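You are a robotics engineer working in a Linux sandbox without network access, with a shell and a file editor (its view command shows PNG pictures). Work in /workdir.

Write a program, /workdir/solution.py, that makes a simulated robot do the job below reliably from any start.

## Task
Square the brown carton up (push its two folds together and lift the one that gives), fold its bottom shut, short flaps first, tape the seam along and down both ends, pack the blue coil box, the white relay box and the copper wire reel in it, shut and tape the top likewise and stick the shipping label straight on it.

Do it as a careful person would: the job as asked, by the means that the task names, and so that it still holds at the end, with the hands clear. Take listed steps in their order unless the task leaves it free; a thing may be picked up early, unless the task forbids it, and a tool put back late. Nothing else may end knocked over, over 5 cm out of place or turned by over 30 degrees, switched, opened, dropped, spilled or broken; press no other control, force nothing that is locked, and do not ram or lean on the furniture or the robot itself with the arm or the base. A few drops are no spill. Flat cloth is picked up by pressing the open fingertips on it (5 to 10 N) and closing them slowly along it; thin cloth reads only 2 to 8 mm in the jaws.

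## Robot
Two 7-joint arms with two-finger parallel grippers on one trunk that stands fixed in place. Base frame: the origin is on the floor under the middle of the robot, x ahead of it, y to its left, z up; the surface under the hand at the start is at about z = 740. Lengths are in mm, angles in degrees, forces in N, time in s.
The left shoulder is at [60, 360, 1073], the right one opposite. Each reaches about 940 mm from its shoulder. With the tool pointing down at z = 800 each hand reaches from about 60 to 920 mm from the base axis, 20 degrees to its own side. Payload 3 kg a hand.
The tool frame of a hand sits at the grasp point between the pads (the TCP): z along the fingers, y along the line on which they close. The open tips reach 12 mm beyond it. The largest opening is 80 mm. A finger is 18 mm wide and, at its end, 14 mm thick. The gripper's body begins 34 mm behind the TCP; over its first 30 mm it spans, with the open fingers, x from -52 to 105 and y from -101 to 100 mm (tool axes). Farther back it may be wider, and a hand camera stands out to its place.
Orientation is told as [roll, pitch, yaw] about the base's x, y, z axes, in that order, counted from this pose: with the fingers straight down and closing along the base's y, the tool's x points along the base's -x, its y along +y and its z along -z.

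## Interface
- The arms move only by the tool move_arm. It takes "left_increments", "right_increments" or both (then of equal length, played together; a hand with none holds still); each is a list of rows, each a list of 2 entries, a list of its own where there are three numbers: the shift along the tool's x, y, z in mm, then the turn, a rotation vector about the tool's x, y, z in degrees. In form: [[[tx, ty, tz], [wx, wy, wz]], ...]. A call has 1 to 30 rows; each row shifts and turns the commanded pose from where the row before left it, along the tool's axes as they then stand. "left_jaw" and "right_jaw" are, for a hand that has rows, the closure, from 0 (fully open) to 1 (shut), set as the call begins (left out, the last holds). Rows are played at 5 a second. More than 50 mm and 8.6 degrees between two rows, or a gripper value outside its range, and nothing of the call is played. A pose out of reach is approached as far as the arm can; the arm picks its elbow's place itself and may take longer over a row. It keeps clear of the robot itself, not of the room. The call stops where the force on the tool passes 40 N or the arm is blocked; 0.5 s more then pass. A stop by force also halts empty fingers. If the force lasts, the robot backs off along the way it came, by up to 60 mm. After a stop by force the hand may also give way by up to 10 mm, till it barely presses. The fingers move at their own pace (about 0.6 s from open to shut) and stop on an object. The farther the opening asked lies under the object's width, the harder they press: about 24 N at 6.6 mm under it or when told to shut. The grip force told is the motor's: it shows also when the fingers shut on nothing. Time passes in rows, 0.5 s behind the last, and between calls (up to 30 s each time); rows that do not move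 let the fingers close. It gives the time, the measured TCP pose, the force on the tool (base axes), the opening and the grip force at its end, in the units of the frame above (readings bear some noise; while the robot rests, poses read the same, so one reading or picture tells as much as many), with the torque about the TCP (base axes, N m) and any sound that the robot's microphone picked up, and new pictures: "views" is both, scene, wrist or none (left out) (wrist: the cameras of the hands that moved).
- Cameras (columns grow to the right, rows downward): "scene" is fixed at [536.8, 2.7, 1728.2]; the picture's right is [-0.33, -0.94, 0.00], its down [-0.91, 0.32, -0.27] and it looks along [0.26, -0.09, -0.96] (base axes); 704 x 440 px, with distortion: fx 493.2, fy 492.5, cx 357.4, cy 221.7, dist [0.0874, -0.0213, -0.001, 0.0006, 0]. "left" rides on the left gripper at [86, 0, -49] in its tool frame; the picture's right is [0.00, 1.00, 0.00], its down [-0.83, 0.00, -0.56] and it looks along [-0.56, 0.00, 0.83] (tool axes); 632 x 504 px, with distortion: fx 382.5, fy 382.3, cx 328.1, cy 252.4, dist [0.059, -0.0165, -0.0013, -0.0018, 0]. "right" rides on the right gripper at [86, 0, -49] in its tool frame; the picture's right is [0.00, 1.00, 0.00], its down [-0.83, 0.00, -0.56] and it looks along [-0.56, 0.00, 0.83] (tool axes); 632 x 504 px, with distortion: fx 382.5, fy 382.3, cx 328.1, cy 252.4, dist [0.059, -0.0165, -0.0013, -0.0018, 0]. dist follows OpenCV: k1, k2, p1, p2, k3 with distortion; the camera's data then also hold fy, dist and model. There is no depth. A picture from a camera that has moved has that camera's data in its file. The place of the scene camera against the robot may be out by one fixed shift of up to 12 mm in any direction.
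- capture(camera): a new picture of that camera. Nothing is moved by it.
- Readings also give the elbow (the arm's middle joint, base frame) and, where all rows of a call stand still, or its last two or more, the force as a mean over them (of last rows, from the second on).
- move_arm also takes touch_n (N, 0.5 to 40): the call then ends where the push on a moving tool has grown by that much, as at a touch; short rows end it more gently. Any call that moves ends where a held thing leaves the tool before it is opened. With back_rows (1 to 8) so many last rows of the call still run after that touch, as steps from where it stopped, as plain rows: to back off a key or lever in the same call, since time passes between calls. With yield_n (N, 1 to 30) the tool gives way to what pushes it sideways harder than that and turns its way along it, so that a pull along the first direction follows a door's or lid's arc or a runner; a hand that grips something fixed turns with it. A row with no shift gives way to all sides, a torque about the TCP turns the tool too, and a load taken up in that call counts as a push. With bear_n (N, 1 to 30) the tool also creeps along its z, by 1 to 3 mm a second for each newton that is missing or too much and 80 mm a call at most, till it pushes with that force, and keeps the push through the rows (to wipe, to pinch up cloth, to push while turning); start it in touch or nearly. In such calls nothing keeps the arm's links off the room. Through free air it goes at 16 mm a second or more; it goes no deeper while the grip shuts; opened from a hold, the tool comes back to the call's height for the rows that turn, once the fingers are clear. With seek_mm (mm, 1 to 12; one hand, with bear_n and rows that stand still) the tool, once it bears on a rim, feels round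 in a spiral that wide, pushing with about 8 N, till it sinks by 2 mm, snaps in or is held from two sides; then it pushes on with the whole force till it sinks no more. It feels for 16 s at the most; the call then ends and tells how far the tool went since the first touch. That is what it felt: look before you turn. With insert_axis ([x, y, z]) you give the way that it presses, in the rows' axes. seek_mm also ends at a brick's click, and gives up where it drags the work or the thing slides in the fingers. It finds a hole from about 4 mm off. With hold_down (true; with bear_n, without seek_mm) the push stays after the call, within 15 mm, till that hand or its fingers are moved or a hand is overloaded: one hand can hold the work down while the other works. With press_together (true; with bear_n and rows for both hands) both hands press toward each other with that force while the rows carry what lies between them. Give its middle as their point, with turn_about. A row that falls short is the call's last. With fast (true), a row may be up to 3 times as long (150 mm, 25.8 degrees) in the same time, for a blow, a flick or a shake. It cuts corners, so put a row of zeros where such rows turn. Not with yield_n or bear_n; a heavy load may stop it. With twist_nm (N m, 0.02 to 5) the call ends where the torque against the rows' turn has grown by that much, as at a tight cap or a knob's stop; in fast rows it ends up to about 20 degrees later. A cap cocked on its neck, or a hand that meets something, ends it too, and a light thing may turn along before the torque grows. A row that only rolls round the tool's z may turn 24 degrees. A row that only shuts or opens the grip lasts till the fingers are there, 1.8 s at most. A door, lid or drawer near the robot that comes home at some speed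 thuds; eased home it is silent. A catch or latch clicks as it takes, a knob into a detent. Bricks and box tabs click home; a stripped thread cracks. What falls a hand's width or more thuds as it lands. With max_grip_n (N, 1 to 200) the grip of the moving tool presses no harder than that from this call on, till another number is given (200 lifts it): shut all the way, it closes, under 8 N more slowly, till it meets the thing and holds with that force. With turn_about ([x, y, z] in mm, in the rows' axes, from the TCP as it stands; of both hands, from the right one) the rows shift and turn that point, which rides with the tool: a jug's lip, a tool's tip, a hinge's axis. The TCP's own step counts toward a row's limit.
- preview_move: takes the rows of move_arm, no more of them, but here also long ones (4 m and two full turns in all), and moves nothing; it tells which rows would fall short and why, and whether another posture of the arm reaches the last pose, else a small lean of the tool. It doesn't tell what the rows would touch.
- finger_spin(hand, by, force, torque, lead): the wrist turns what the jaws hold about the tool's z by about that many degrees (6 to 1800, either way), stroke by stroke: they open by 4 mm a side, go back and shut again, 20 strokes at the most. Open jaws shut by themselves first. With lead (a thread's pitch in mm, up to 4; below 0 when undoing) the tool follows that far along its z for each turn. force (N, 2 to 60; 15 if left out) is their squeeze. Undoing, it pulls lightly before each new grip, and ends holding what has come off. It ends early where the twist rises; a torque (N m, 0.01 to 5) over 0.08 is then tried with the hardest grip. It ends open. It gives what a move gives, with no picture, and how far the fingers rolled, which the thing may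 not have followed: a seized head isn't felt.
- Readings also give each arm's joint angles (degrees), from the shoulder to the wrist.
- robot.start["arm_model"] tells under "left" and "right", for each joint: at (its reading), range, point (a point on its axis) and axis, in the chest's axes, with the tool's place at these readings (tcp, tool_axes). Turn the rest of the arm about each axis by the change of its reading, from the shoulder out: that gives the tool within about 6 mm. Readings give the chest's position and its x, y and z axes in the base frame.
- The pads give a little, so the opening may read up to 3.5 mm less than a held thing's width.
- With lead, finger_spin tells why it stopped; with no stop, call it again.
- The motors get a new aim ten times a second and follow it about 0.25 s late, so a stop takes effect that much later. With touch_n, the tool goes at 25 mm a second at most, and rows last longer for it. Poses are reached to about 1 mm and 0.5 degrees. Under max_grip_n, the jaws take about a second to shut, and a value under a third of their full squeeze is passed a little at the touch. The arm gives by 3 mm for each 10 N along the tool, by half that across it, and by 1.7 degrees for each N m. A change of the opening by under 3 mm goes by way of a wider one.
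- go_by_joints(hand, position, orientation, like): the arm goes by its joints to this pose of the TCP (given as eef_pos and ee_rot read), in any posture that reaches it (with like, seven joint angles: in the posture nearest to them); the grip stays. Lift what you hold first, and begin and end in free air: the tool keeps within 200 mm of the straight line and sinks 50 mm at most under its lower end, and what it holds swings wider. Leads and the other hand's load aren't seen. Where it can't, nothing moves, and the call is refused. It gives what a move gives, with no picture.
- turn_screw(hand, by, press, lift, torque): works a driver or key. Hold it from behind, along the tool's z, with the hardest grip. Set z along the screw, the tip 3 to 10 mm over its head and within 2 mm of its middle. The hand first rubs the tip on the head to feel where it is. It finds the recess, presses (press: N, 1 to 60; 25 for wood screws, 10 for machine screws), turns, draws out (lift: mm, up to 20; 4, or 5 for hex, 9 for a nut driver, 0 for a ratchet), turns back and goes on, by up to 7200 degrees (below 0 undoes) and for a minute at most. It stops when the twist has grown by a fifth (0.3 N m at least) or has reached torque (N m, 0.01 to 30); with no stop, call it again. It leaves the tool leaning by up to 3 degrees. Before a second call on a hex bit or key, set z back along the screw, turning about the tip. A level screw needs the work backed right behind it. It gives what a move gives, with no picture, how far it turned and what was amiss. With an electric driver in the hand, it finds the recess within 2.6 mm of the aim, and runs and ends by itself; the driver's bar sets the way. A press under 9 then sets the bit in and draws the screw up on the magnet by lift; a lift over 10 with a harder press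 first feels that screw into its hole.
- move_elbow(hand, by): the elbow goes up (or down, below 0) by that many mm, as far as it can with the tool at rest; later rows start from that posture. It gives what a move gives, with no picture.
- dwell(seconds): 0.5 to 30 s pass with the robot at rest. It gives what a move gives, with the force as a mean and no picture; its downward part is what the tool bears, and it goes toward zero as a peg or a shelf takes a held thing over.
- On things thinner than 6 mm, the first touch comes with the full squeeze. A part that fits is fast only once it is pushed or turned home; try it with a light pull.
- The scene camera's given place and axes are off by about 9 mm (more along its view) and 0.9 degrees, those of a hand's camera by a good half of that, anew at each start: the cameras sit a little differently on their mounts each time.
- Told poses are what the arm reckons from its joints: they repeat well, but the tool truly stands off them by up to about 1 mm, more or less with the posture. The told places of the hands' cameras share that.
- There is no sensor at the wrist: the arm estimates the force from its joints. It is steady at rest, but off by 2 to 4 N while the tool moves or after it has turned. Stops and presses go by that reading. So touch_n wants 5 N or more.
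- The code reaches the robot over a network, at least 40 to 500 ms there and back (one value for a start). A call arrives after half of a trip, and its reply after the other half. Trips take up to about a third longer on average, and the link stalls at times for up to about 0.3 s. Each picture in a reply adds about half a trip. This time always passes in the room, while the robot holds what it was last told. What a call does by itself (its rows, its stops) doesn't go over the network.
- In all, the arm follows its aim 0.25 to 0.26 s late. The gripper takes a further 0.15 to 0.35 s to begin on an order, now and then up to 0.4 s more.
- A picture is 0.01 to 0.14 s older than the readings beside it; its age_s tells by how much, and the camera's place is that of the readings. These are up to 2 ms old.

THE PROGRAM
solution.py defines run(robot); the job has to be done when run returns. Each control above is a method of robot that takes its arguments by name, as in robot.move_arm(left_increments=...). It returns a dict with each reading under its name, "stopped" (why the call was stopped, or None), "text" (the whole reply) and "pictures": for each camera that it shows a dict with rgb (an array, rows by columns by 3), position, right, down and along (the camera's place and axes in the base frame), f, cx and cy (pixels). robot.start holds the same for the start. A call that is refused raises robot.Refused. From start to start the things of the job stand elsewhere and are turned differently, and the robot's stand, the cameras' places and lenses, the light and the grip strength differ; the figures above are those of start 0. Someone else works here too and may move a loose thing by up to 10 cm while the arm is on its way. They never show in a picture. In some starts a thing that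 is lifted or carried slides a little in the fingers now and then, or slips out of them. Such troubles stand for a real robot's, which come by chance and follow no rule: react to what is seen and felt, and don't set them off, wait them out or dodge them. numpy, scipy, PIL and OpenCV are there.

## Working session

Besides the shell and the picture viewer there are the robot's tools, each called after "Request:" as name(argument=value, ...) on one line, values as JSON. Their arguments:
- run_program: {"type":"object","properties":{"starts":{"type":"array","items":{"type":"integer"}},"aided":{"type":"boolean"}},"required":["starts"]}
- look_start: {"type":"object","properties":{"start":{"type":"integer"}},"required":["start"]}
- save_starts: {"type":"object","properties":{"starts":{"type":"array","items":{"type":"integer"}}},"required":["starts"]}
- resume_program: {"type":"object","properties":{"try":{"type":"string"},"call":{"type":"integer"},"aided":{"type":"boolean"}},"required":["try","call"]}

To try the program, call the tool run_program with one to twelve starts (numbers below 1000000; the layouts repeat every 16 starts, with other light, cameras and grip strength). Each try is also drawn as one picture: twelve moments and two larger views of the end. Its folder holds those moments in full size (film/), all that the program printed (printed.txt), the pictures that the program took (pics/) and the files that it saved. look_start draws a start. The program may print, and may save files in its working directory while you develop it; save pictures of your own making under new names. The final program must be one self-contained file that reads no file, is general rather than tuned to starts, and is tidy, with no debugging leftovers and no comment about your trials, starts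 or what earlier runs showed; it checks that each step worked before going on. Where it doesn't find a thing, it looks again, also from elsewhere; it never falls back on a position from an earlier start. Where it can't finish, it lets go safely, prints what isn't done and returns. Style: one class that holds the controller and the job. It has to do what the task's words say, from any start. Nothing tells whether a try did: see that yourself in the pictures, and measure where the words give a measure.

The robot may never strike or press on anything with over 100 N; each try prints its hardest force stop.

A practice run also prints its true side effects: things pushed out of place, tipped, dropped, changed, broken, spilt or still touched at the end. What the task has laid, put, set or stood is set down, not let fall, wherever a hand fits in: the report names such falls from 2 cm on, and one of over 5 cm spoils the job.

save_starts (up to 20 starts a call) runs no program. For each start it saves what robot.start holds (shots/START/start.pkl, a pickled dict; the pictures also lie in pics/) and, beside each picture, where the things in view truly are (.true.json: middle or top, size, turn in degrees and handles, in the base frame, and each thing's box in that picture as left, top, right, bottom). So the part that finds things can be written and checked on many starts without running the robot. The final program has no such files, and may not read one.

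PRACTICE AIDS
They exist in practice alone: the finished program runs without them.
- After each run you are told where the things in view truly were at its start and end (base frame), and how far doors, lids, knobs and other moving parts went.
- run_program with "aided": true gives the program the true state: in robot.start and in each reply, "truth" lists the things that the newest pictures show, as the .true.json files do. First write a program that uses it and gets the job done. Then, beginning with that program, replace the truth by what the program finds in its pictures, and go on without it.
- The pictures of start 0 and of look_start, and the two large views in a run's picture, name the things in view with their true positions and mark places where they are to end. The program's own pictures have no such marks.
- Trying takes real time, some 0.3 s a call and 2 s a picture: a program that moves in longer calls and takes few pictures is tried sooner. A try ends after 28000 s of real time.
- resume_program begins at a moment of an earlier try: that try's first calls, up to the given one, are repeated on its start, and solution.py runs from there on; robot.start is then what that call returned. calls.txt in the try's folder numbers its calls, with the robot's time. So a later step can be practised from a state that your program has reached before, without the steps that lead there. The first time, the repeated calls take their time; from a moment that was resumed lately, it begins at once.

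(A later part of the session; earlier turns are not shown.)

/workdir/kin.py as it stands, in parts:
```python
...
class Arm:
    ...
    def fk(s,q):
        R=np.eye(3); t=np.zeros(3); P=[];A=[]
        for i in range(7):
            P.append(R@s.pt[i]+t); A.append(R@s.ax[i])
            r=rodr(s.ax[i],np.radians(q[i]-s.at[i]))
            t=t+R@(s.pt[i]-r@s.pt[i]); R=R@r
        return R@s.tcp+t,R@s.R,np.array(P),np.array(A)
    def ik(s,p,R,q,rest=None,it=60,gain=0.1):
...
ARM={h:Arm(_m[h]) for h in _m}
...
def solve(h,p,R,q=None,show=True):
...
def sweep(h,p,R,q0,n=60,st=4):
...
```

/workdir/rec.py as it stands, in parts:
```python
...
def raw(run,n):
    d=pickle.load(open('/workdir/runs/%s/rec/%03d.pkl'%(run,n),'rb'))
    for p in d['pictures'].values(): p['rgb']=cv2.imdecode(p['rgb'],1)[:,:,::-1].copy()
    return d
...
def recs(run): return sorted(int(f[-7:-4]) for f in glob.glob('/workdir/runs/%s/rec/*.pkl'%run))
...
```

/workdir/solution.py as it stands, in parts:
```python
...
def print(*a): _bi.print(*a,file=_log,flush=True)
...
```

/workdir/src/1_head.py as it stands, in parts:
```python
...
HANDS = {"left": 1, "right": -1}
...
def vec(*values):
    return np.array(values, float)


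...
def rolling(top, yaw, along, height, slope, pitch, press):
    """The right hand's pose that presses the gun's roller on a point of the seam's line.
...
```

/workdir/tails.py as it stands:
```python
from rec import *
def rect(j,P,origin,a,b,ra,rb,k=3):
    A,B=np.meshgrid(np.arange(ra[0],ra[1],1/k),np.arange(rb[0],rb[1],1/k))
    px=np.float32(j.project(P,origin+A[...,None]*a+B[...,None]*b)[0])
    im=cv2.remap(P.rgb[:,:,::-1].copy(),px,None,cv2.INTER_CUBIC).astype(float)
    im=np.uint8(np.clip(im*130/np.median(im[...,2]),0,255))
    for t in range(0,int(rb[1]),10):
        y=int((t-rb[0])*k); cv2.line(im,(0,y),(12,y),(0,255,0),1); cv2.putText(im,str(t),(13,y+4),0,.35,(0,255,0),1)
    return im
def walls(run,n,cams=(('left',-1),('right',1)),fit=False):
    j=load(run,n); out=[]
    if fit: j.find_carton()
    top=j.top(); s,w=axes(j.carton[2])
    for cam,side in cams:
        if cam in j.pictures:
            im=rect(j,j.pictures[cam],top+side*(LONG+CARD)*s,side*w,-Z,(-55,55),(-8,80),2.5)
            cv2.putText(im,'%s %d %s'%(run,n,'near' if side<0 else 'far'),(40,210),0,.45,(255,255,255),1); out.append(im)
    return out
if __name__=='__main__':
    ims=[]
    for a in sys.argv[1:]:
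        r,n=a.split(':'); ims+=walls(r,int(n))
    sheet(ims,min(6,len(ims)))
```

View /workdir/pics/a.png

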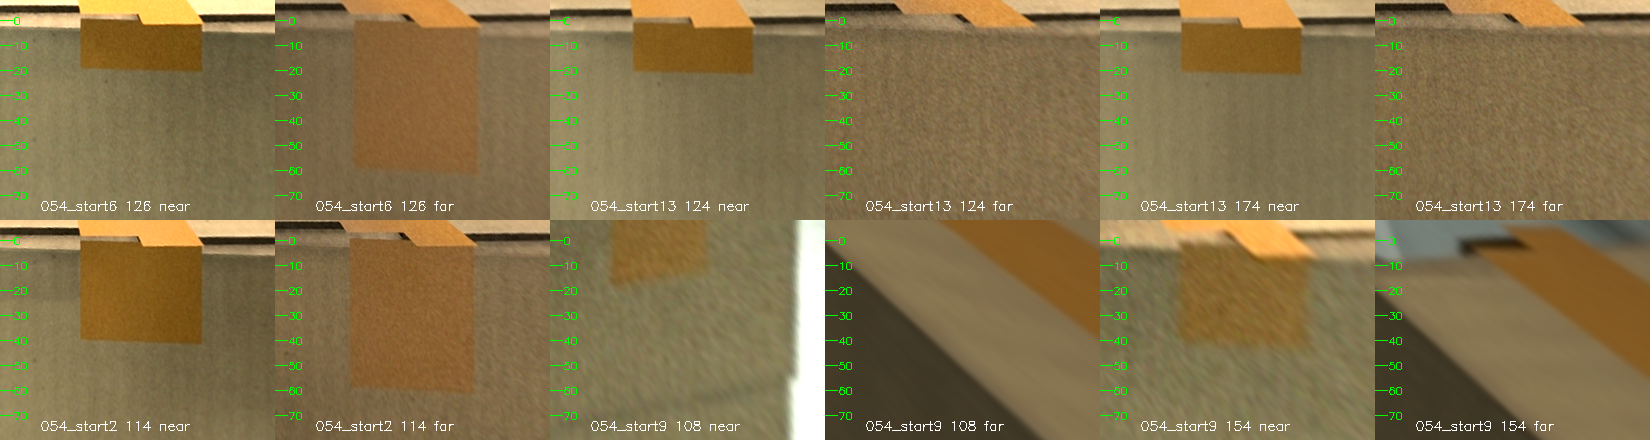

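```bash
cd /workdir
cat kin.py; sed -n 183,210p runs/054_start2/log.txt | cut -c1-220 | sed 's/  */ /g'; sed -n 153,183p runs/054_start2/log.txt | cut -c1-220 | sed 's/  */ /g'
```

```text
import numpy as np, pickle
from scipy.spatial.transform import Rotation as Rot
def rodr(a,t):
    K=np.array([[0,-a[2],a[1]],[a[2],0,-a[0]],[-a[1],a[0],0]])
    return np.eye(3)+np.sin(t)*K+(1-np.cos(t))*K@K
def logR(R):
    v=np.array([R[2,1]-R[1,2],R[0,2]-R[2,0],R[1,0]-R[0,1]])/2; s=np.linalg.norm(v); c=(np.trace(R)-1)/2
    if s<1e-6: return v if c>0 else Rot.from_matrix(R).as_rotvec()
    return v/s*np.arctan2(s,c)
class Arm:
    def __init__(s,m,chest=(0,0,1073.)):
        s.at=np.array(m['at']); s.rng=np.array(m['range']); s.pt=np.array(m['point'])+chest
        s.ax=np.array(m['axis']); s.ax/=np.linalg.norm(s.ax,axis=1)[:,None]
        s.tcp=np.array(m['tcp'])+chest; s.R=Rot.from_matrix(np.array(m['tool_axes']).T).as_matrix()
    def fk(s,q):
        R=np.eye(3); t=np.zeros(3); P=[];A=[]
        for i in range(7):
            P.append(R@s.pt[i]+t); A.append(R@s.ax[i])
            r=rodr(s.ax[i],np.radians(q[i]-s.at[i]))
            t=t+R@(s.pt[i]-r@s.pt[i]); R=R@r
        return R@s.tcp+t,R@s.R,np.array(P),np.array(A)
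    def ik(s,p,R,q,rest=None,it=60,gain=0.1):
        q=np.array(q,float)
        for k in range(it):
            pc,Rc,P,A=s.fk(q)
            e=np.r_[(p-pc)/300,logR(R@Rc.T)]
            Jm=np.vstack([np.cross(A,pc-P).T/300,A.T])
            Ji=Jm.T@np.linalg.inv(Jm@Jm.T+1e-3*np.eye(6))
            dq=Ji@e
            if rest is not None and k<it-8:
                mid=s.rng.mean(1); half=(s.rng[:,1]-s.rng[:,0])/2; u=(q-mid)/half
                g=np.radians(rest-q)*np.array([.2,.2,1,.2,.3,.2,.05])-2*u**9
                dq+=(np.eye(7)-Ji@Jm)@g*gain*3
            elif np.linalg.norm(e)<1e-3: break
            m=np.abs(dq).max()
            if m>.3: dq*=.3/m
            q=np.clip(q+np.degrees(dq),s.rng[:,0],s.rng[:,1])
        pc,Rc,P,A=s.fk(q)
        return q,np.linalg.norm(p-pc),np.degrees(np.linalg.norm(logR(R@Rc.T)))
_m=pickle.load(open('/workdir/shots/0/start.pkl','rb'))['arm_model']
ARM={h:Arm(_m[h]) for h in _m}
REST=np.array([10,20,0,100,0,60,0.])
def solve(h,p,R,q=None,show=True):
    a=ARM[h]; best=None
    seeds=[q] if q is not None else [REST+np.array([0,0,0,0,q5,0,q7]) for q7 in(-150,-60,0,80) for q5 in (-60,0,60)]
    for s0 in seeds:
        q1,e,d=a.ik(np.array(p,float),R,s0,REST)
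        c=e+d*3+0.002*np.abs(q1-REST)[:6].sum()
        if best is None or c<best[0]: best=(c,q1,e,d)
    _,q1,e,d=best
    P=a.fk(q1)[2]
    if show: print(h[0],np.round(p),'q',np.round(q1),'err %.1f %.1f'%(e,d),'elbow',P[3].round(),'wrist',P[5].round())
    return q1,e,d
def sweep(h,p,R,q0,n=60,st=4):
    a=ARM[h]; big=Arm.__new__(Arm); big.__dict__=dict(a.__dict__); big.rng=a.rng*0+[-400,400]
    q,e,d=big.ik(np.array(p,float),R,q0,None,200); out=[]
    for sg in(1,-1):
        qq=q.copy(); prev=None; L=[]
        for i in range(n):
            pc,Rc,P,A=big.fk(qq); L.append((qq.copy(),P[3].copy()))
            nv=np.linalg.svd(np.vstack([np.cross(A,pc-P).T/300,A.T]))[2][-1]
            if prev is None: nv*=sg*np.sign(nv[2])
            elif nv@prev<0: nv=-nv
            prev=nv; qq=big.ik(np.array(p,float),R,qq+nv*st,None,20)[0]
        out=L[::-1]+out[1:] if sg==-1 else L
    return [(q,el,np.min(np.minimum(q-a.rng[:,0],a.rng[:,1]-q))) for q,el in out]
== 6 pack the blue coil box call 140 t 395.0 cpu 32
 carton upright srl [ 682 -172 -1 93 2 1 27 2] sc0.92 sh0.92 err [ 0.3 -0.3 0.5 -0. ] bbf=90 btf=0 fbf=90 ftf=0 ltf=1 lw=87 rbf=89 rtf=0
141 399.4 pack>open_out>align r[ 682 -246 900] e1.8 F[2 3 0] w56.0 
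142 401.6 pack>open_out>align>grip r[ 682 -246 901] e1.6 F[2 2 0] w3.2 
143 404.3 pack>open_out>align r[ 643 -185 902] e1.0 F[1 0 0] w3.2 
144 406.3 pack>open_out>align>grip r[ 643 -185 901] e1.1 F[2 1 0] w40.3 
145 407.6 pack>open_out>align r[ 643 -185 990] e1.0 F[0 2 0] w40.3 
146 411.0 pack>open_out>align>view_carton l[ 606 81 1100] e1.6 F[ 1 0 -1] w43.5 r[ 609 -321 1101] e1.7 F[ 2 2 -1] w40.3 PIC
 carton upright srl [ 680 -119 -30 93 2 2 1 2] sc0.88 sh0.95 err [-0.2 -0.2 0.5 0. ] bbf=90 btf=0 fbf=90 ftf=0 ltf=1 lw=87 rbf=89 rtf=0
 carton upright srl [ 680 -119 -30 93 2 2 1 2] sc0.94 sh0.95 err [-0.2 -0.2 0.5 0. ] bbf=90 btf=0 fbf=90 ftf=0 ltf=1 lw=87 rbf=89 rtf=0
147 414.6 pack>open_out>splay l[709 -70 914] e0.9 F[ 2 -1 1] w55.7 r[ 653 -168 915] e1.1 F[ 1 1 -1] w56.3 
148 418.0 pack>open_out>splay l[743 -12 844] e3.6 F[1 2 6] w55.7 r[ 620 -226 843] e2.7 F[ 0 -2 8] w56.0 
149 421.3 pack>open_out>splay l[751 4 990] e0.7 F[ 3 -1 -2] w55.7 r[ 611 -242 991] e1.6 F[2 2 0] w56.3 
150 423.7 pack>open_out>splay>view_carton l[ 606 81 1100] e1.9 F[ 2 0 -1] w55.7 r[ 608 -321 1101] e1.3 F[3 0 1] w56.3 PIC
 carton upright srl [ 680 -118 -30 93 2 -54 1 -56] sc0.92 sh0.96 err [ 0.3 -0.1 0.5 0.2] bbf=90 btf=-55 fbf=90 ftf=-56 ltf=1 lw=87 rbf=89 rtf=0
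 carton upright srl [ 680 -118 -30 93 2 -54 1 -56] sc0.94 sh0.96 err [ 0.3 -0.1 0.5 0.2] bbf=90 btf=-55 fbf=90 ftf=-56 ltf=1 lw=87 rbf=89 rtf=0
151 427.6 pack>open_out>splay l[604 -69 992] e81.4 F[ 3 0 -1] w55.7 r[ 759 -161 989] e78.4 F[4 1 1] w56.3 
FAILED pack the blue coil box left hand out of reach, approached as far as the arm can
155 429.3 let_go>rise l[604 -70 993] e18.6 F[ 1 -1 0] w55.7 
Taking the left hand away: left hand out of reach, approached as far as the arm can
156 430.1 let_go>rise r[ 758 -161 1008] e0.9 F[ 2 0 -1] w56.3 
157 433.2 pack>open_out>align>view_carton l[ 607 81 1101] e0.4 F[ 1 0 -2] w55.7 r[ 607 -322 1100] e1.4 F[ 0 1 -1] w56.3 PIC
 carton upright srl [ 680 -118 -30 93 2 -54 1 -56] sc0.94 sh0.95 err [ 0. -0.3 0.5 0.2] bbf=90 btf=-55 fbf=90 ftf=-56 ltf=1 lw=87 rbf=89 rtf=0
 carton upright srl [ 680 -118 -30 93 2 -54 1 -56] sc0.94 sh0.95 err [ 0. -0.3 0.5 0.2] bbf=90 btf=-55 fbf=90 ftf=-56 ltf=1 lw=87 rbf=89 rtf=0
 carton upright srl [ 680 -118 -30 93 2 -54 1 -56] sc0.94 sh0.95 err [ 0. -0.3 0.5 0.2] bbf=90 btf=-55 fbf=90 ftf=-56 ltf=1 lw=87 rbf=89 rtf=0
158 437.4 pack>open_out>splay l[604 -68 992] e81.5 F[3 0 0] w55.7 r[ 756 -164 987] e77.0 F[ 2 0 -1] w56.3 
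FAILED pack the blue coil box left hand out of reach, approached as far as the arm can
== 5 turn it over call 115 t 337.6 cpu 30
116 339.8 turn_over>view_carton l[ 607 81 1100] e1.1 F[ 2 0 -2] w39.7 r[ 609 -321 1101] e1.4 F[2 1 0] w60.0 PIC
 carton bottom up srl [ 699 -133 -30 87 86 83 86 85] sc0.88 sh0.87 err [0.3 0.6 0.5 0.4] bbf=90 btf=1 fbf=90 ftf=0 lbf=90 ltf=0 lw=87 rbf=90
117 343.8 turn_over>tumble l[737 -26 883] e1.1 F[ 1 0 -1] w43.5 r[ 627 -217 884] e1.8 F[ 1 1 -1] w43.8 
118 344.8 turn_over>tumble l[731 -36 885] e1.3 F[ 2 0 -1] w43.5 r[ 633 -207 884] e1.8 F[ 2 -1 0] w43.8 
119 346.7 turn_over>tumble l[729 -40 885] e6.9 F[ 7 6 -2] w43.8 r[ 637 -202 885] e3.3 F[ -3 -11 0] w43.8 
120 349.3 turn_over>tumble l[641 -77 894] e5.2 F[ 1 8 -3] w43.5 r[ 640 -263 896] e5.1 F[ 1 -11 -2] w44.1 
121 350.8 turn_over>tumble l[642 -78 884] e5.1 F[1 9 1] w43.5 r[ 640 -264 884] e5.9 F[ 1 -14 1] w43.8 
122 352.0 turn_over>tumble l[640 -60 883] e1.3 F[ 1 -2 -2] w43.5 r[ 640 -280 883] e1.7 F[ 2 -2 1] w43.8 
123 353.4 turn_over>tumble l[ 639 -32 1013] e0.4 F[ 2 -2 -1] w43.5 r[ 640 -307 1013] e1.5 F[ 2 -1 0] w43.8 
124 355.5 turn_over>tumble>view_carton l[ 606 81 1101] e1.0 F[ 2 0 -2] w43.5 r[ 608 -321 1101] e0.9 F[4 0 1] w43.8 PIC
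 carton bottom up srl [ 661 -170 0 88 86 84 84 82] sc0.89 sh0.87 err [-0.1 0.7 0.5 -0. ] bbf=90 btf=1 fbf=90 ftf=0 lbf=89 ltf=0 lw=87 rbf=89
125 359.0 turn_over>tumble l[663 -59 884] e1.3 F[1 1 2] w43.5 r[ 663 -279 884] e1.7 F[ 2 1 -2] w43.8 
126 360.0 turn_over>tumble l[663 -71 885] e1.0 F[1 2 0] w43.5 r[ 663 -267 884] e1.7 F[ 3 0 -2] w43.8 
127 361.9 turn_over>tumble l[666 -77 884] e5.8 F[ 2 12 3] w43.8 r[ 665 -263 885] e5.8 F[ 5 -11 -2] w43.8 
128 368.7 turn_over>tumble l[629 -78 867] e4.7 F[ 2 7 -2] w43.8 r[ 627 -264 866] e5.5 F[ 1 -11 1] w43.8 LIM7=-208 
129 370.2 turn_over>tumble l[630 -76 856] e7.0 F[2 8 2] w43.5 r[ 628 -262 857] e4.6 F[ 0 -9 4] w43.5 LIM7=-208 
130 371.4 turn_over>tumble l[628 -60 855] e1.8 F[ 2 -2 -2] w43.5 r[ 628 -280 854] e1.3 F[2 1 0] w43.8 LIM7=-208 
131 372.9 turn_over>tumble l[627 -32 984] e1.1 F[ 1 -3 -2] w43.5 r[ 628 -308 984] e1.2 F[ 1 -2 0] w43.8 
132 375.5 turn_over>tumble>view_carton l[ 606 80 1100] e2.1 F[ 3 -1 -1] w43.5 r[ 608 -321 1101] e1.1 F[ 1 2 -2] w43.8 PIC
 carton on end srl [ 647 -167 0 91 9 5 0 -1] sc0.91 sh0.76 err [-0.4 2.6 -1. -0.3] bbf=90 btf=0 fbf=90 ftf=0 rbf=89 rtf=0
133 379.3 turn_over>tumble l[666 -57 906] e1.1 F[1 2 0] w43.5 r[ 666 -277 906] e1.5 F[ 3 0 -3] w43.8 
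134 380.4 turn_over>tumble l[666 -68 906] e0.6 F[0 2 1] w43.5 r[ 666 -265 905] e1.8 F[ 4 1 -3] w43.8 
135 382.2 turn_over>tumble l[667 -74 907] e4.7 F[-2 12 3] w44.1 r[ 668 -261 906] e6.5 F[ 6 -11 -2] w44.1 
136 388.4 turn_over>tumble l[630 -77 821] e5.2 F[ 2 7 -2] w43.8 r[ 630 -263 822] e5.0 F[ 1 -11 0] w43.8 
137 389.9 turn_over>tumble l[630 -77 811] e4.8 F[0 8 1] w43.2 r[ 630 -264 812] e6.0 F[ 3 -10 1] w44.1 
138 391.1 turn_over>tumble l[629 -61 809] e2.1 F[ 1 -3 -1] w43.5 r[ 629 -280 810] e2.1 F[ 1 0 -1] w43.8 
139 392.6 turn_over>tumble l[629 -32 939] e1.1 F[ 2 -3 -1] w43.5 r[ 629 -308 940] e0.9 F[ 1 -3 -2] w43.8 
140 395.0 turn_over>tumble>view_carton l[ 607 81 1100] e1.6 F[ 1 0 -2] w43.5 r[ 608 -321 1101] e0.5 F[2 1 0] w43.8 PIC
 carton upright srl [ 682 -172 -1 93 2 1 22 2] sc0.92 sh0.92 err [ 0.3 -0.3 0.5 -0. ] bbf=90 btf=0 fbf=90 ftf=0 ltf=1 lw=87 rbf=89 rtf=0
== 6 pack the blue coil box call 140 t 395.0 cpu 32
```

```bash
cd /workdir && grep -n -i -B1 -A14 'short' runs/035_start9/solution.py | sed -n '1,60p' | cut -c1-200; ./py - <<'EOF'
from rec import *
d=raw('054_start2',152); r=d['readings']; print(r['text'][:1500])
EOF
```

```text
time_s: 427.6
left_eef_pos: [603.7, -68.9, 991.5]
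left_ee_rot: [-0.3, -8.3, -30.8]
left_wrist_force: [2.9, 0.4, -1.4]
left_wrist_torque: [0.06, 0.34, 0.1]
left_gripper_width: 55.7
left_gripper_force: 0.0
left_joint angles: [92.3, 52.1, -71.9, 94.2, 55.0, 65.5, -21.8]
left_elbow: [128.1, 92.0, 1246.9]
left hand out of reach, approached as far as the arm can: row 11 (row 11: the arm would meet the other arm; short by 7.0 mm and 1.0 degrees)
right_eef_pos: [759.1, -160.6, 988.6]
right_ee_rot: [-0.1, -7.9, 150.4]
right_wrist_force: [3.7, 0.8, 1.4]
right_wrist_torque: [0.12, 0.41, -0.13]
right_gripper_width: 56.3
right_gripper_force: 0.0
right_joint angles: [24.5, 42.2, -15.2, 68.5, 15.9, 76.8, -142.4]
right_elbow: [315.9, -266.8, 1254.0]
left joints allow a turn about the tool's z of: [200.0, -30.0]
right joints allow a turn about the tool's z of: [0.0, -70.0]
chest position: [-0.0, -0.0, 1073.3]
chest axes: [[1.0, 0.0, 0.0], [0.0, 1.0, 0.0], [0.0, 0.0, 1.0]]
```

```bash
cd /workdir && for r in 034 035; do echo "## $r"; sed -n '/^def run/,$p' runs/${r}_start9/solution.py | head -40 | cut -c1-240; done; grep -n '' runs/035_start9/log.txt | head -12 | cut -c1-330
```

```text
## 034
def run(robot):
    j=J(robot); j.snap(); j.angles()
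    c=j.truth['brown carton']; print(c); az0=(c['yaw']+90)%180-90; s,w=axes(az0); s1,w1=axes(c['yaw'])
    C0=V(655,-130,0); C=V(680,-120,0); AZ=-30
    for n,t in j.truth.items():
        if 'carton' in n: print(n,{k:v for k,v in t.items() if k in('centre','now','top','yaw','tilt')})
    def g(k,z):
        u,w=axes(az0+(AZ-az0)*k); return (C0*(1-k)+C*k-w*76.7+Z*z,frame(-Z,-u))
    j.move(right=[g(0,990),g(0,901)],right_jaw=.3); j.grip(right_jaw=1); j.angles()
    j.move(right=[g(k,902) for k in(.33,.66,1)],step=15,deg=5); j.angles()
    j.grip(right_jaw=.5); j.move(right=g(1,990)); j.snap(); j.angles()
    s,w=axes(AZ); H=C+Z*843
    def lp(a,r,t,gap=0):
        a=np.radians(a); t=np.radians(t); o={}
        for h,g in(('left',1),('right',-1)):
            d=Z*np.cos(a)-g*w*np.sin(a); n=-g*w*np.cos(a)-Z*np.sin(a)
            o[h]=tip(H+g*w*75+d*r+n*gap,frame(-Z*np.cos(t)-g*w*np.sin(t),g*w),(9,0,12))
        return o
    j.move(**both([lp(0,110,20,12),lp(0,58,20,12)]),left_jaw=.3,right_jaw=.3); j.angles(); j.q()
    j.move(**both([lp(-a,58,np.interp(a,[0,60],[20,5])) for a in range(0,111,10)]),step=15,hold=2); j.angles()
    j.move(**both([lp(-70,65,5,5),lp(-40,75,5,10),lp(-30,130,15,10)]),step=20)
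    j.move(left=(V(600,200,1050),rot([0,0,0])),right=(V(520,-560,1050),rot([0,0,0]))); j.snap(); j.angles()
    for n,t in j.truth.items():
        print(n,{k:v for k,v in t.items() if k in('centre','now','top','yaw','tilt')})
## 035
def run(robot):
    j=J(robot); j.snap(); j.angles()
    C=V(680.5,-119.5,0); s,w=axes(-30); H=C+Z*839.5
    def sp(a,r,t,gap=0):
        a=np.radians(a); o={}
        for h,g,tt in(('left',-1,t),('right',1,min(t,8))):
            e=g*s; d=Z*np.cos(a)+e*np.sin(a); n=-e*np.cos(a)+Z*np.sin(a); tt=np.radians(tt)
            o[h]=tip(H+e*110+d*r+n*gap,frame(-Z*np.cos(tt)-e*np.sin(tt),e),(9,0,12))
        return o
    j.move(**both([sp(0,130,10,12),sp(0,58,10,12)]),left_jaw=.3,right_jaw=.3); j.angles(); j.q()
    j.move(**both([sp(a,58,np.interp(a,[0,60],[8,0])) for a in range(0,111,10)]),step=15,hold=2); j.angles()
    j.move(**both([sp(70,65,0,5),sp(40,75,0,10),sp(20,140,0,10)]),step=20)
    j.move(left=(V(600,200,1050),rot([0,0,0])),right=(V(520,-560,1050),rot([0,0,0]))); j.snap(); j.angles()
    def hand(e,p): p=np.radians(p); return frame(-Z*np.cos(p)-e*np.sin(p),-e)
    for name,hh,wd,p,off,w0,s0,ro,dep in(('blue coil box',36,52,-10,24,44,62,25,12),('white relay box',34,45,-14,10,47,-4,0,13),('copper wire reel',40,50,33,0,-35,-4,0,16)):
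        t=j.truth[name]; a=(t['yaw']-30+90)%180-90+30 if 'box' in name else 60
        e,_=axes(a); G=V(*t['centre'][:2],740.4+hh-dep)+e*off; R=hand(e,p)
        j.move(left=[tip(G+Z*120,R),tip(G,R)],left_jaw=0); j.grip(left_jaw=1); j.q()
        R1=hand(w,p); R2=turn(w,-ro)@R1; r=np.radians(ro)
        T=C+w*w0+s*s0+Z*(749+wd/2*np.sin(r)+(hh-dep)*np.cos(r)+3)
        up=T.copy(); up[2]=930
        j.move(left=[tip(G+Z*170,R),tip(up,R2),tip(T+Z*40,R2)]); j.angles(); j.q()
        j.move(left=tip(T,R2),step=8,hold=3); j.angles(); j.snap(); j.snap('left')
        j.grip(left_jaw=1-(wd+(22 if ro else 10))/80)
        j.move(left=[tip(T-R2[:,2]*25,R2),tip(up-s*ro,R2)],step=20); j.snap(); j.angles(); print(j.truth[name])
    j.move(left=(V(600,200,1050),rot([0,0,0]))); j.snap(); j.angles()
1:    C[645.0, -188.0, 792.0] y150 t90 bbf=90 btf=-58 bw=92 ftf=-61 rbf=89 rtf=0 rw=87
2:353.7  l at [602.1 -73.8 910.3] err [ 0.6  0.1 -0.6] 0.2 F [-0.9 -0.5 -1.2] w 55.9  
3:353.7  r at [ 760.3 -164.1  911.2] err [1.2 0.8 0.6] 0.3 F [3.6 4.5 3.3] w 56.2  
4:    C[645.0, -188.0, 792.0] y150 t90 bbf=90 btf=-58 bw=92 ftf=-61 lbf=89 ltf=1 lw=87 rbf=89 rtf=0 rw=87
5:    q [6.4, 38.0, 37.1, 99.8, -34.4, 43.1, 29.7] [-24.6, 69.2, 69.1, 70.2, -55.5, 81.6, -112.1]
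6:357.1  l at [546.1 -42.  833.1] err [ 0.3 -0.3  1.4] 0.5 F [1.1 0.5 3.1] w 55.9  
7:357.1  r at [ 816.2 -197.   835. ] err [1.  0.3 3.3] 0.1 F [3.3 3.4 9.5] w 56.2  
8:    C[644.0, -187.0, 792.0] y149 t90 bbf=90 btf=-58 bw=92 fbf=90 lbf=89 ltf=-118 lw=87 rbf=89 rtf=-120 rw=87
9:359.8  l at [560.2 -49.9 985.5] err [ 0.5 -0.1 -1. ] 0.4 F [ 0.1 -0.6 -1.9] w 55.9  
10:359.8  r at [ 801.7 -189.   986.9] err [0.4 0.2 0.4] 0.1 F [2.4 3.5 2.3] w 56.2  
11:364.3  l at [ 600.8  199.7 1048.8] err [ 0.8 -0.3 -1.2] 0.1 F [ 0.8  0.9 -2. ] w 55.9  
12:364.3  r at [ 519.7 -559.7 1047.8] err [-0.3  0.3 -2.2] 0.3 F [0.6 1.2 2.4] w 56.2  
```

```bash
cd /workdir && cat > arms.py <<'EOF'
from rec import *
import kin
def chain(h,q):
    p,R,P,A=kin.ARM[h].fk(q); z=R[:,2]
    pts=[P[1],P[3],P[5],p-210*z,p-100*z]
    return np.vstack([np.linspace(a,b,12) for a,b in zip(pts,pts[1:])]),P
def gap(ql,qr):
    a,_=chain('left',ql); b,_=chain('right',qr); D=np.linalg.norm(a[:,None]-b[None],axis=2); i,k=np.unravel_index(D.argmin(),D.shape); return D.min().round(),round(i/12,1),round(k/12,1)
if __name__=='__main__':
    r=raw('054_start2',152)['readings']; ql,qr=[np.array(r[h+'_joint angles']) for h in HANDS]
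    print('fail',gap(ql,qr),chain('left',ql)[1][[3,5,6]],chain('right',qr)[1][[3,5,6]])
    print('035',gap([6.4, 38.0, 37.1, 99.8, -34.4, 43.1, 29.7],[-24.6, 69.2, 69.1, 70.2, -55.5, 81.6, -112.1]))
    for run in('054_start2','054_start6','054_start13','054_start9'):
        for n in recs(run):
            r=raw(run,n)['readings']
            if n>40 and np.linalg.norm(vec(*r['left_eef_pos'])-(607,81,1101))<6: print(run,n,vec(*r['left_joint angles']).round(),vec(*r['left_elbow']).round(),vec(*r['right_joint angles']).round(),vec(*r['right_elbow']).round())
EOF
./py arms.py | sed 's/\. / /g; s/  */ /g' | awk 'NR<8 || NR%2==0' | cut -c1-170
```

```text
fail (np.float64(158.0), np.float64(3.1), np.float64(1.8)) [[ 127.7 92 1246.8]
 [ 492.5 -39.7 1184.8]
 [ 591.7 -61.3 1090.5]] [[ 315.8 -267.2 1253.6]
 [ 697 -187.7 1202.7]
 [ 770.8 -167.7 1087.2]]
035 (np.float64(213.0), np.float64(3.9), np.float64(3.9))
054_start2 42 [-21 8 48 110 4 55 -46.] [ 174 338 1378.] [ 36 -4 -35 120 11 60 -74.] [ 123 -372 1393.]
054_start2 50 [-50 36 88 108 -33 62 -22.] [ 245 451 1326.] [ 58 -6 -56 120 8 59 -72.] [ 123 -388 1392.]
054_start2 60 [-50 35 87 108 -31 61 -23.] [ 241 446 1331.] [ 42 -5 -40 120 10 59 -74.] [ 122 -376 1393.]
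054_start2 113 [-40 14 69 110 -5 55 -40.] [ 188 367 1373.] [ 12 -3 -11 120 13 60 -75.] [ 124 -363 1393.]
054_start2 124 [-34 11 63 110 -1 55 -42.] [ 181 354 1376.] [ 15 -3 -14 120 13 60 -75.] [ 124 -364 1393.]
054_start2 140 [ 98 28 -84 108 42 66 -70.] [ 120 195 1348.] [ 17 -4 -16 120 13 60 -75.] [ 124 -364 1393.]
054_start2 150 [ 98 29 -85 108 44 68 -70.] [ 119 189 1345.] [ 28 -4 -27 120 12 60 -75.] [ 124 -368 1393.]
054_start6 50 [-18 8 44 110 4 55 -46.] [ 173 335 1379.] [ 45 -5 -43 120 10 60 -73.] [ 123 -377 1393.]
054_start6 68 [-50 36 89 109 -33 62 -22.] [ 244 452 1326.] [ 92 29 -102 117 43 73 -96.] [ 137 -220 1358.]
054_start6 78 [-50 35 88 109 -32 62 -23.] [ 241 447 1330.] [ 88 37 -102 116 50 78 -100.] [ 147 -187 1336.]
054_start6 125 [-38 12 67 110 -4 55 -41.] [ 186 362 1374.] [ 14 -4 -14 120 14 60 -76.] [ 121 -364 1394.]
054_start6 136 [-31 10 58 110 1 55 -44.] [ 179 349 1377.] [ 15 -4 -14 120 14 60 -76.] [ 122 -364 1394.]
054_start6 140 [-31 10 58 110 1 55 -44.] [ 179 349 1377.] [ 17 24 -4 112 72 33 -107.] [ 258 -304 1327.]
054_start13 44 [-49 30 85 109 -26 59 -27.] [ 229 430 1344.] [ 98 -53 -77 116 -44 74 -35.] [ 171 -588 1279.]
054_start13 62 [-50 38 90 108 -35 63 -21.] [ 250 458 1320.] [ 82 -18 -76 120 -7 59 -61.] [ 129 -448 1380.]
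054_start13 74 [-50 38 89 108 -35 63 -21.] [ 250 457 1320.] [ 46 -5 -44 120 10 59 -73.] [ 124 -377 1393.]
054_start13 122 [-44 17 74 110 -10 56 -37.] [ 197 382 1369.] [ -3 61 -24 54 23 69 -34.] [ 370 -412 1161.]
054_start13 131 [-40 14 69 110 -5 55 -40.] [ 188 367 1373.] [ 18 -4 -17 120 12 59 -75.] [ 121 -365 1394.]
054_start13 172 [-50 38 89 108 -36 63 -20.] [ 250 457 1320.] [ -0 64 -32 52 30 70 -36.] [ 374 -405 1149.]
054_start9 42 [-12 7 39 110 5 56 -47.] [ 171 331 1379.] [ 45 -5 -43 120 10 59 -73.] [ 122 -378 1393.]
054_start9 56 [-50 39 89 108 -35 64 -21.] [ 250 458 1320.] [ 42 -5 -41 120 10 59 -74.] [ 123 -375 1393.]
054_start9 107 [-36 12 65 110 -3 55 -42.] [ 185 359 1375.] [ 7 38 -24 95 19 51 -17.] [ 318 -362 1274.]
054_start9 115 [-36 12 64 110 -2 56 -42.] [ 184 357 1375.] [ 14 -4 -13 120 13 59 -75.] [ 122 -364 1394.]
054_start9 154 [-50 36 88 108 -32 62 -23.] [ 245 450 1327.] [ 6 -4 -6 120 13 60 -76.] [ 123 -361 1393.]
054_start9 156 [-50 36 88 108 -32 62 -23.] [ 245 450 1327.] [ 6 -4 -6 120 13 60 -76.] [ 123 -361 1393.]
```

```bash
cd /workdir && cat > /tmp/k.py <<'EOF'
from rec import *
import kin
for top in (918.3,844.75):
  for dx,yaw in((0,-30),(-14,-26),(-14,-34)):
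    o=''
    for p in (40,30,20,10,0):
        P,R=rolling(vec(680+dx,-120,top),yaw,-113.5,-42,-90,p,10)
        q,e,d=kin.solve('right',P,R,[10,-10,0,130,20,-10,-20],False)
        S=kin.sweep('right',P,R,q,25,6); b=max(S,key=lambda t:t[2]); hi=max(S,key=lambda t:t[1][2])
        o+=' | p%d best%.0f el%s top:q6=%.0f q5=%.0f'%(p,b[2],b[1].round().astype(int),hi[0][5],hi[0][4])
    print(top,dx,yaw,o)
EOF
./py /tmp/k.py; grep -c LIM runs/054_start*/log.txt
```

```text
918.3 0 -30  | p40 best19 el[ 182 -404 1373] top:q6=62 q5=149 | p30 best-16 el[ 318 -511  941] top:q6=-81 q5=-31 | p20 best-18 el[ 312 -501  920] top:q6=-85 q5=-28 | p10 best-18 el[ 310 -496  912] top:q6=-89 q5=-26 | p0 best-17 el[ 307 -493  906] top:q6=-93 q5=-25
918.3 -14 -26  | p40 best25 el[ 206 -479 1340] top:q6=65 q5=143 | p30 best-12 el[ 303 -541  951] top:q6=-81 q5=-38 | p20 best-13 el[ 303 -533  940] top:q6=-86 q5=-35 | p10 best-14 el[ 302 -527  932] top:q6=-91 q5=-33 | p0 best-14 el[ 292 -524  912] top:q6=-94 q5=-32
918.3 -14 -34  | p40 best-22 el[ 337 -497  968] top:q6=-79 q5=-25 | p30 best-24 el[ 321 -473  912] top:q6=-83 q5=-22 | p20 best-24 el[ 310 -462  890] top:q6=-87 q5=-19 | p10 best-24 el[ 305 -459  882] top:q6=-90 q5=-17 | p0 best-24 el[ 301 -459  876] top:q6=-93 q5=-17
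844.75 0 -30  | p40 best-10 el[ 309 -533  952] top:q6=-84 q5=-35 | p30 best-12 el[ 307 -520  932] top:q6=-88 q5=-31 | p20 best-14 el[ 311 -507  924] top:q6=-92 q5=-28 | p10 best-15 el[ 303 -498  905] top:q6=-95 q5=-26 | p0 best-16 el[ 305 -488  899] top:q6=-97 q5=-25
844.75 -14 -26  | p40 best-5 el[ 298 -559  970] top:q6=-84 q5=-42 | p30 best-8 el[ 298 -547  951] top:q6=-89 q5=-38 | p20 best-10 el[ 295 -537  930] top:q6=-93 q5=-35 | p10 best-11 el[ 298 -525  921] top:q6=-97 q5=-33 | p0 best-13 el[ 301 -513  914] top:q6=-99 q5=-31
844.75 -14 -34  | p40 best-17 el[ 311 -504  922] top:q6=-86 q5=-26 | p30 best-19 el[ 306 -489  902] top:q6=-90 q5=-23 | p20 best-20 el[ 307 -478  894] top:q6=-93 q5=-20 | p10 best-21 el[ 307 -467  888] top:q6=-95 q5=-19 | p0 best-21 el[ 307 -458  883] top:q6=-97 q5=-18
runs/054_start13/log.txt:3
runs/054_start2/log.txt:6
runs/054_start6/log.txt:3
runs/054_start9/log.txt:3
```

```bash
cd /workdir && grep -h ' q ' runs/044_start9/log.txt | head -5 | cut -c1-200; cat > /tmp/k.py <<'EOF'
from rec import *
import kin
a=kin.ARM['right']
for top in (918.3,844.75):
  for dx,yaw in((0,-30),(-14,-26),(-14,-34)):
    o=''; q=None
    for p in (45,36,25,15,5):
        P,R=rolling(vec(680+dx,-120,top),yaw,-113.5,-42,-90,p,10)
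        if q is None:
            c=[a.ik(P,R,[q1,0,0,140,140,60,q7],None,80) for q7 in(-180,-90,0,90) for q1 in(-20,20)]
            q=min(c,key=lambda t:t[1]+t[2]+abs(t[0][4]-140)/50)[0]
        S=kin.sweep('right',P,R,q,14,6); b=max(S,key=lambda t:t[2]); q=b[0]
        o+='\n   p%d best%.0f el%s q%s'%(p,b[2],b[1].round().astype(int),q.round().astype(int))
    print(top,dx,yaw,o)
EOF
./py /tmp/k.py
```

```text
918.3 0 -30 
   p45 best18 el[ 128 -328 1391] q[ 75  -2 -44 148 146  60 -28]
   p36 best16 el[ 164 -367 1383] q[124 -11 -91 149 148  58 -48]
   p25 best16 el[ 265 -486 1294] q[129 -44 -98 147 148  46 -89]
   p15 best17 el[ 297 -501 1248] q[ 132  -53 -103  147  147   46 -109]
   p5 best19 el[ 321 -516 1193] q[ 134  -63 -108  146  145   46 -128]
918.3 -14 -26 
   p45 best23 el[ 125 -355 1393] q[ 79  -6 -50 151 139  61 -28]
   p36 best24 el[ 214 -481 1334] q[117 -35 -88 150 139  45 -63]
   p25 best23 el[ 247 -497 1303] q[123 -42 -94 151 141  45 -84]
   p15 best23 el[ 280 -514 1259] q[ 127  -51 -101  151  141   45 -104]
   p5 best24 el[ 308 -541 1185] q[ 129  -65 -107  149  140   42 -127]
918.3 -14 -34 
   p45 best10 el[ 127 -326 1391] q[ 83  -2 -49 148 154  58 -33]
   p36 best8 el[ 172 -370 1380] q[127 -14 -91 148 156  56 -55]
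   p25 best8 el[ 284 -490 1271] q[ 131  -49  -98  147  156   48 -100]
   p15 best10 el[ 318 -513 1203] q[ 134  -62 -103  146  154   48 -123]
   p5 best13 el[ 334 -530 1123] q[ 134  -76 -108  145  151   46 -144]
844.75 0 -30 
   p45 best25 el[ 260 -445 1317] q[-44  35  70 144 139  52 -56]
   p36 best24 el[ 303 -519 1222] q[-49  58  74 142 140  42 -86]
   p25 best24 el[ 320 -520 1188] q[ -46   64   70  143  140   44 -104]
   p15 best26 el[ 333 -522 1149] q[ -44   70   66  142  138   45 -120]
   p5 best28 el[ 345 -502 1145] q[ -39   70   61  142  136   50 -129]
844.75 -14 -26 
   p45 best26 el[ 239 -436 1335] q[-47  29  71 148 134  56 -50]
   p36 best29 el[ 294 -557 1188] q[-55  65  76 145 134  35 -89]
   p25 best29 el[ 307 -557 1156] q[ -53   70   72  145  134   37 -106]
   p15 best28 el[ 321 -538 1158] q[ -48   69   66  146  133   43 -116]
   p5 best29 el[ 334 -518 1153] q[ -43   68   60  145  131   48 -126]
844.75 -14 -34 
   p45 best16 el[ 266 -440 1314] q[-42  36  71 144 148  54 -62]
   p36 best17 el[ 315 -522 1197] q[-48  63  74 143 147  44 -97]
   p25 best17 el[ 331 -529 1142] q[ -46   72   70  142  147   45 -117]
   p15 best20 el[ 339 -527 1103] q[ -44   79   66  141  144   46 -132]
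   p5 best22 el[ 353 -495 1123] q[ -38   74   61  141  142   54 -136]
```

```bash
cd /workdir && sed -n 118,141p runs/054_start13/log.txt | cut -c1-200 | sed 's/seal>//; s/  */ /g'; cat exp1.py | head -30; ./py rec.py 054_start13 2 1.2 95:r 100:r
```

```text
 86 265.1 shut>fold_right_flap r[ 614 -288 944] e2.0 F[ 1 -1 3] w40.2 
 87 270.3 shut>fold_right_flap r[ 685 -164 933] e3.2 F[-2 -4 12] w40.5 
 88 272.6 shut l[ 678 -14 1029] e0.5 F[ 1 0 -2] w79.5 PIC
 carton bottom up sl [ 684 -132 -30 88 100 -54 88 98] sc0.77 sh0.63 err [-0.6 -1.3 0.5 -0.6] bbf=-53 btf=2 fbf=90 ftf=0 lbf=90 ltf=0 lw=87 rbf=90 rtf=0
 carton bottom up slr [ 684 -132 -30 88 99 -54 88 119] sc0.60 sh0.65 err [-0.7 -1.1 0.5 -0.5] bbf=-53 btf=2 fbf=90 ftf=0 lbf=90 ltf=0 lw=87 rbf=90 rtf=0
 carton bottom up slr [705 -91 -28 89 9 6 14 42] sc0.46 sh0.23 err [23.7 37.3 0.5 0.6] bbf=-53 btf=2 fbf=90 ftf=0 lbf=90 ltf=0 lw=87 rbf=90 rtf=0
 carton bottom up slr [ 685 -132 -30 88 21 -54 19 99] sc0.47 sh0.56 err [ 0.5 -1.9 0.5 -0.6] bbf=-53 btf=2 fbf=90 ftf=0 lbf=90 ltf=0 lw=87 rbf=90 rtf=0
 carton bottom up slr [ 684 -132 -30 88 21 -54 19 99] sc0.43 sh0.55 err [ 0.5 -1.9 0.5 -0.6] bbf=-53 btf=2 fbf=90 ftf=0 lbf=90 ltf=0 lw=87 rbf=90 rtf=0
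 carton bottom up slr [ 684 -132 -30 88 70 -54 87 99] sc0.53 sh0.64 err [-0.7 -1.3 0.5 -0.7] bbf=-53 btf=2 fbf=90 ftf=0 lbf=90 ltf=0 lw=87 rbf=90 rtf=0
 carton bottom up slr [ 683 -131 -26 84 70 -34 83 85] sc0.44 sh0.42 err [-0.6 -0.8 0.5 3.4] bbf=-53 btf=2 fbf=90 ftf=0 lbf=90 ltf=0 lw=87 rbf=90 rtf=0
 carton bottom up slr [ 684 -132 -30 88 104 -54 88 109] sc0.50 sh0.64 err [-0.5 -1.3 0.5 -0.6] bbf=-53 btf=2 fbf=90 ftf=0 lbf=90 ltf=0 lw=87 rbf=90 rtf=0
 90 282.5 shut l[673 27 958] e1.5 F[ 3 -2 -3] w43.5 
 91 288.1 shut l[605 -93 934] e11.3 F[ 0 3 19] w43.8 
 92 290.1 shut r[ 607 -322 1100] e1.6 F[ 2 -2 -1] w40.2 PIC
 carton bottom up sr [ 682 -132 -29 87 92 100 90 119] sc0.91 sh0.98 err [-0.7 0.7 0.5 -0. ] bbf=90 btf=1 fbf=90 ftf=2 lbf=90 ltf=0 lw=87 rbf=90
 93 293.8 take_gun r[ 559 -500 1048] e2.0 F[ 2 -5 -2] w40.2 
 95 299.1 take_gun>pick r[ 813 -577 883] e1.2 F[ 4 -5 0] w60.3 PIC
 spot tape gun ['right'] [ 815.9 -577. 10.3] sc0.84 sh0.77 err [0.7 0.1 0.3] 
 96 301.2 take_gun>pick r[ 816 -577 814] e0.4 F[ 2 -4 0] w60.3 
 97 303.7 take_gun>pick r[ 816 -578 769] e1.2 F[ 1 0 -1] w60.3 
 98 305.9 take_gun>pick>grip r[ 815 -577 769] e0.8 F[ 0 -1 -1] w21.9 
 99 307.8 take_gun>rise r[ 815 -578 970] e1.1 F[ 0 -2 -4] w21.9 T-0.03 el1184 
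100 314.4 take_gun r[ 842 -221 1118] e2.4 F[ 2 -3 -8] w21.9 T-0.02 el1282 PIC
 !inhand tape gun [-36.6 17.3 4.5] [56.1 0.5 -5.9]
def _pop(s,site):
    w=axes(site[2])[1]
    def L(lean,h,out): return at_tip(on_table(site,h)+w*(LONG+out),leaning(w,lean),x=-9)
    def Rr(lean,h,out): return at_tip(on_table(site,h)-w*(LONG+2*SHORT+out),leaning(w,-lean),x=9)
    Dev.move=CartonPacker.move
    s.travel([L(0,120,12),L(0,25,12)],[Rr(0,125,12),Rr(0,30,12)],jaws={"left":56,"right":56})
    for ll,lh,rl,rh in [(0,1.2,0,1.2),(0,1.2,0,1.2),(6,3,0,1.2),(6,4.5,0,1.2),(-3,1.2,0,1.2),(0,1.2,-5,3),(6,3,-5,3),(6,3,8,5),(6,3,8,7),(6,3,8,9),(0,3.5,0,1.2),(3,2,3,2),(10,4.2,0,1.2),(0,1.2,8,7),(0,1.2,0,1.2)]:
        s.move(L(ll,lh+3,8),Rr(rl,rh+3,8),step=15)
        s.move([L(ll,lh,5),L(ll,lh,-11)],[Rr(rl,rh,5),Rr(rl,rh,-11)],step=5,rest=2,views='scene')
        a=s.truth['brown carton left wall']['now']; f=s.force('left').round(),s.force('right').round(); z=s.pose('left')[0][2],s.pose('right')[0][2]
        s.move(right=Rr(rl,rh+14,-11),step=5,rest=2,views='scene')
        print('trial',ll,lh,rl,rh,'squeezed',a,'lifted',s.truth['brown carton left wall']['now'],f,np.round(z,1),s.force('right').round(), s.truth['brown carton']['centre'])
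        s.move(right=Rr(rl,rh+1,-8),step=5)
        s.move(L(ll,lh+1,8),Rr(rl,rh+1,8),step=6,rest=2,views='scene')
        print('    rest',s.truth['brown carton left wall']['now'])
    raise SystemExit
Dev.pop_open=_pop
```

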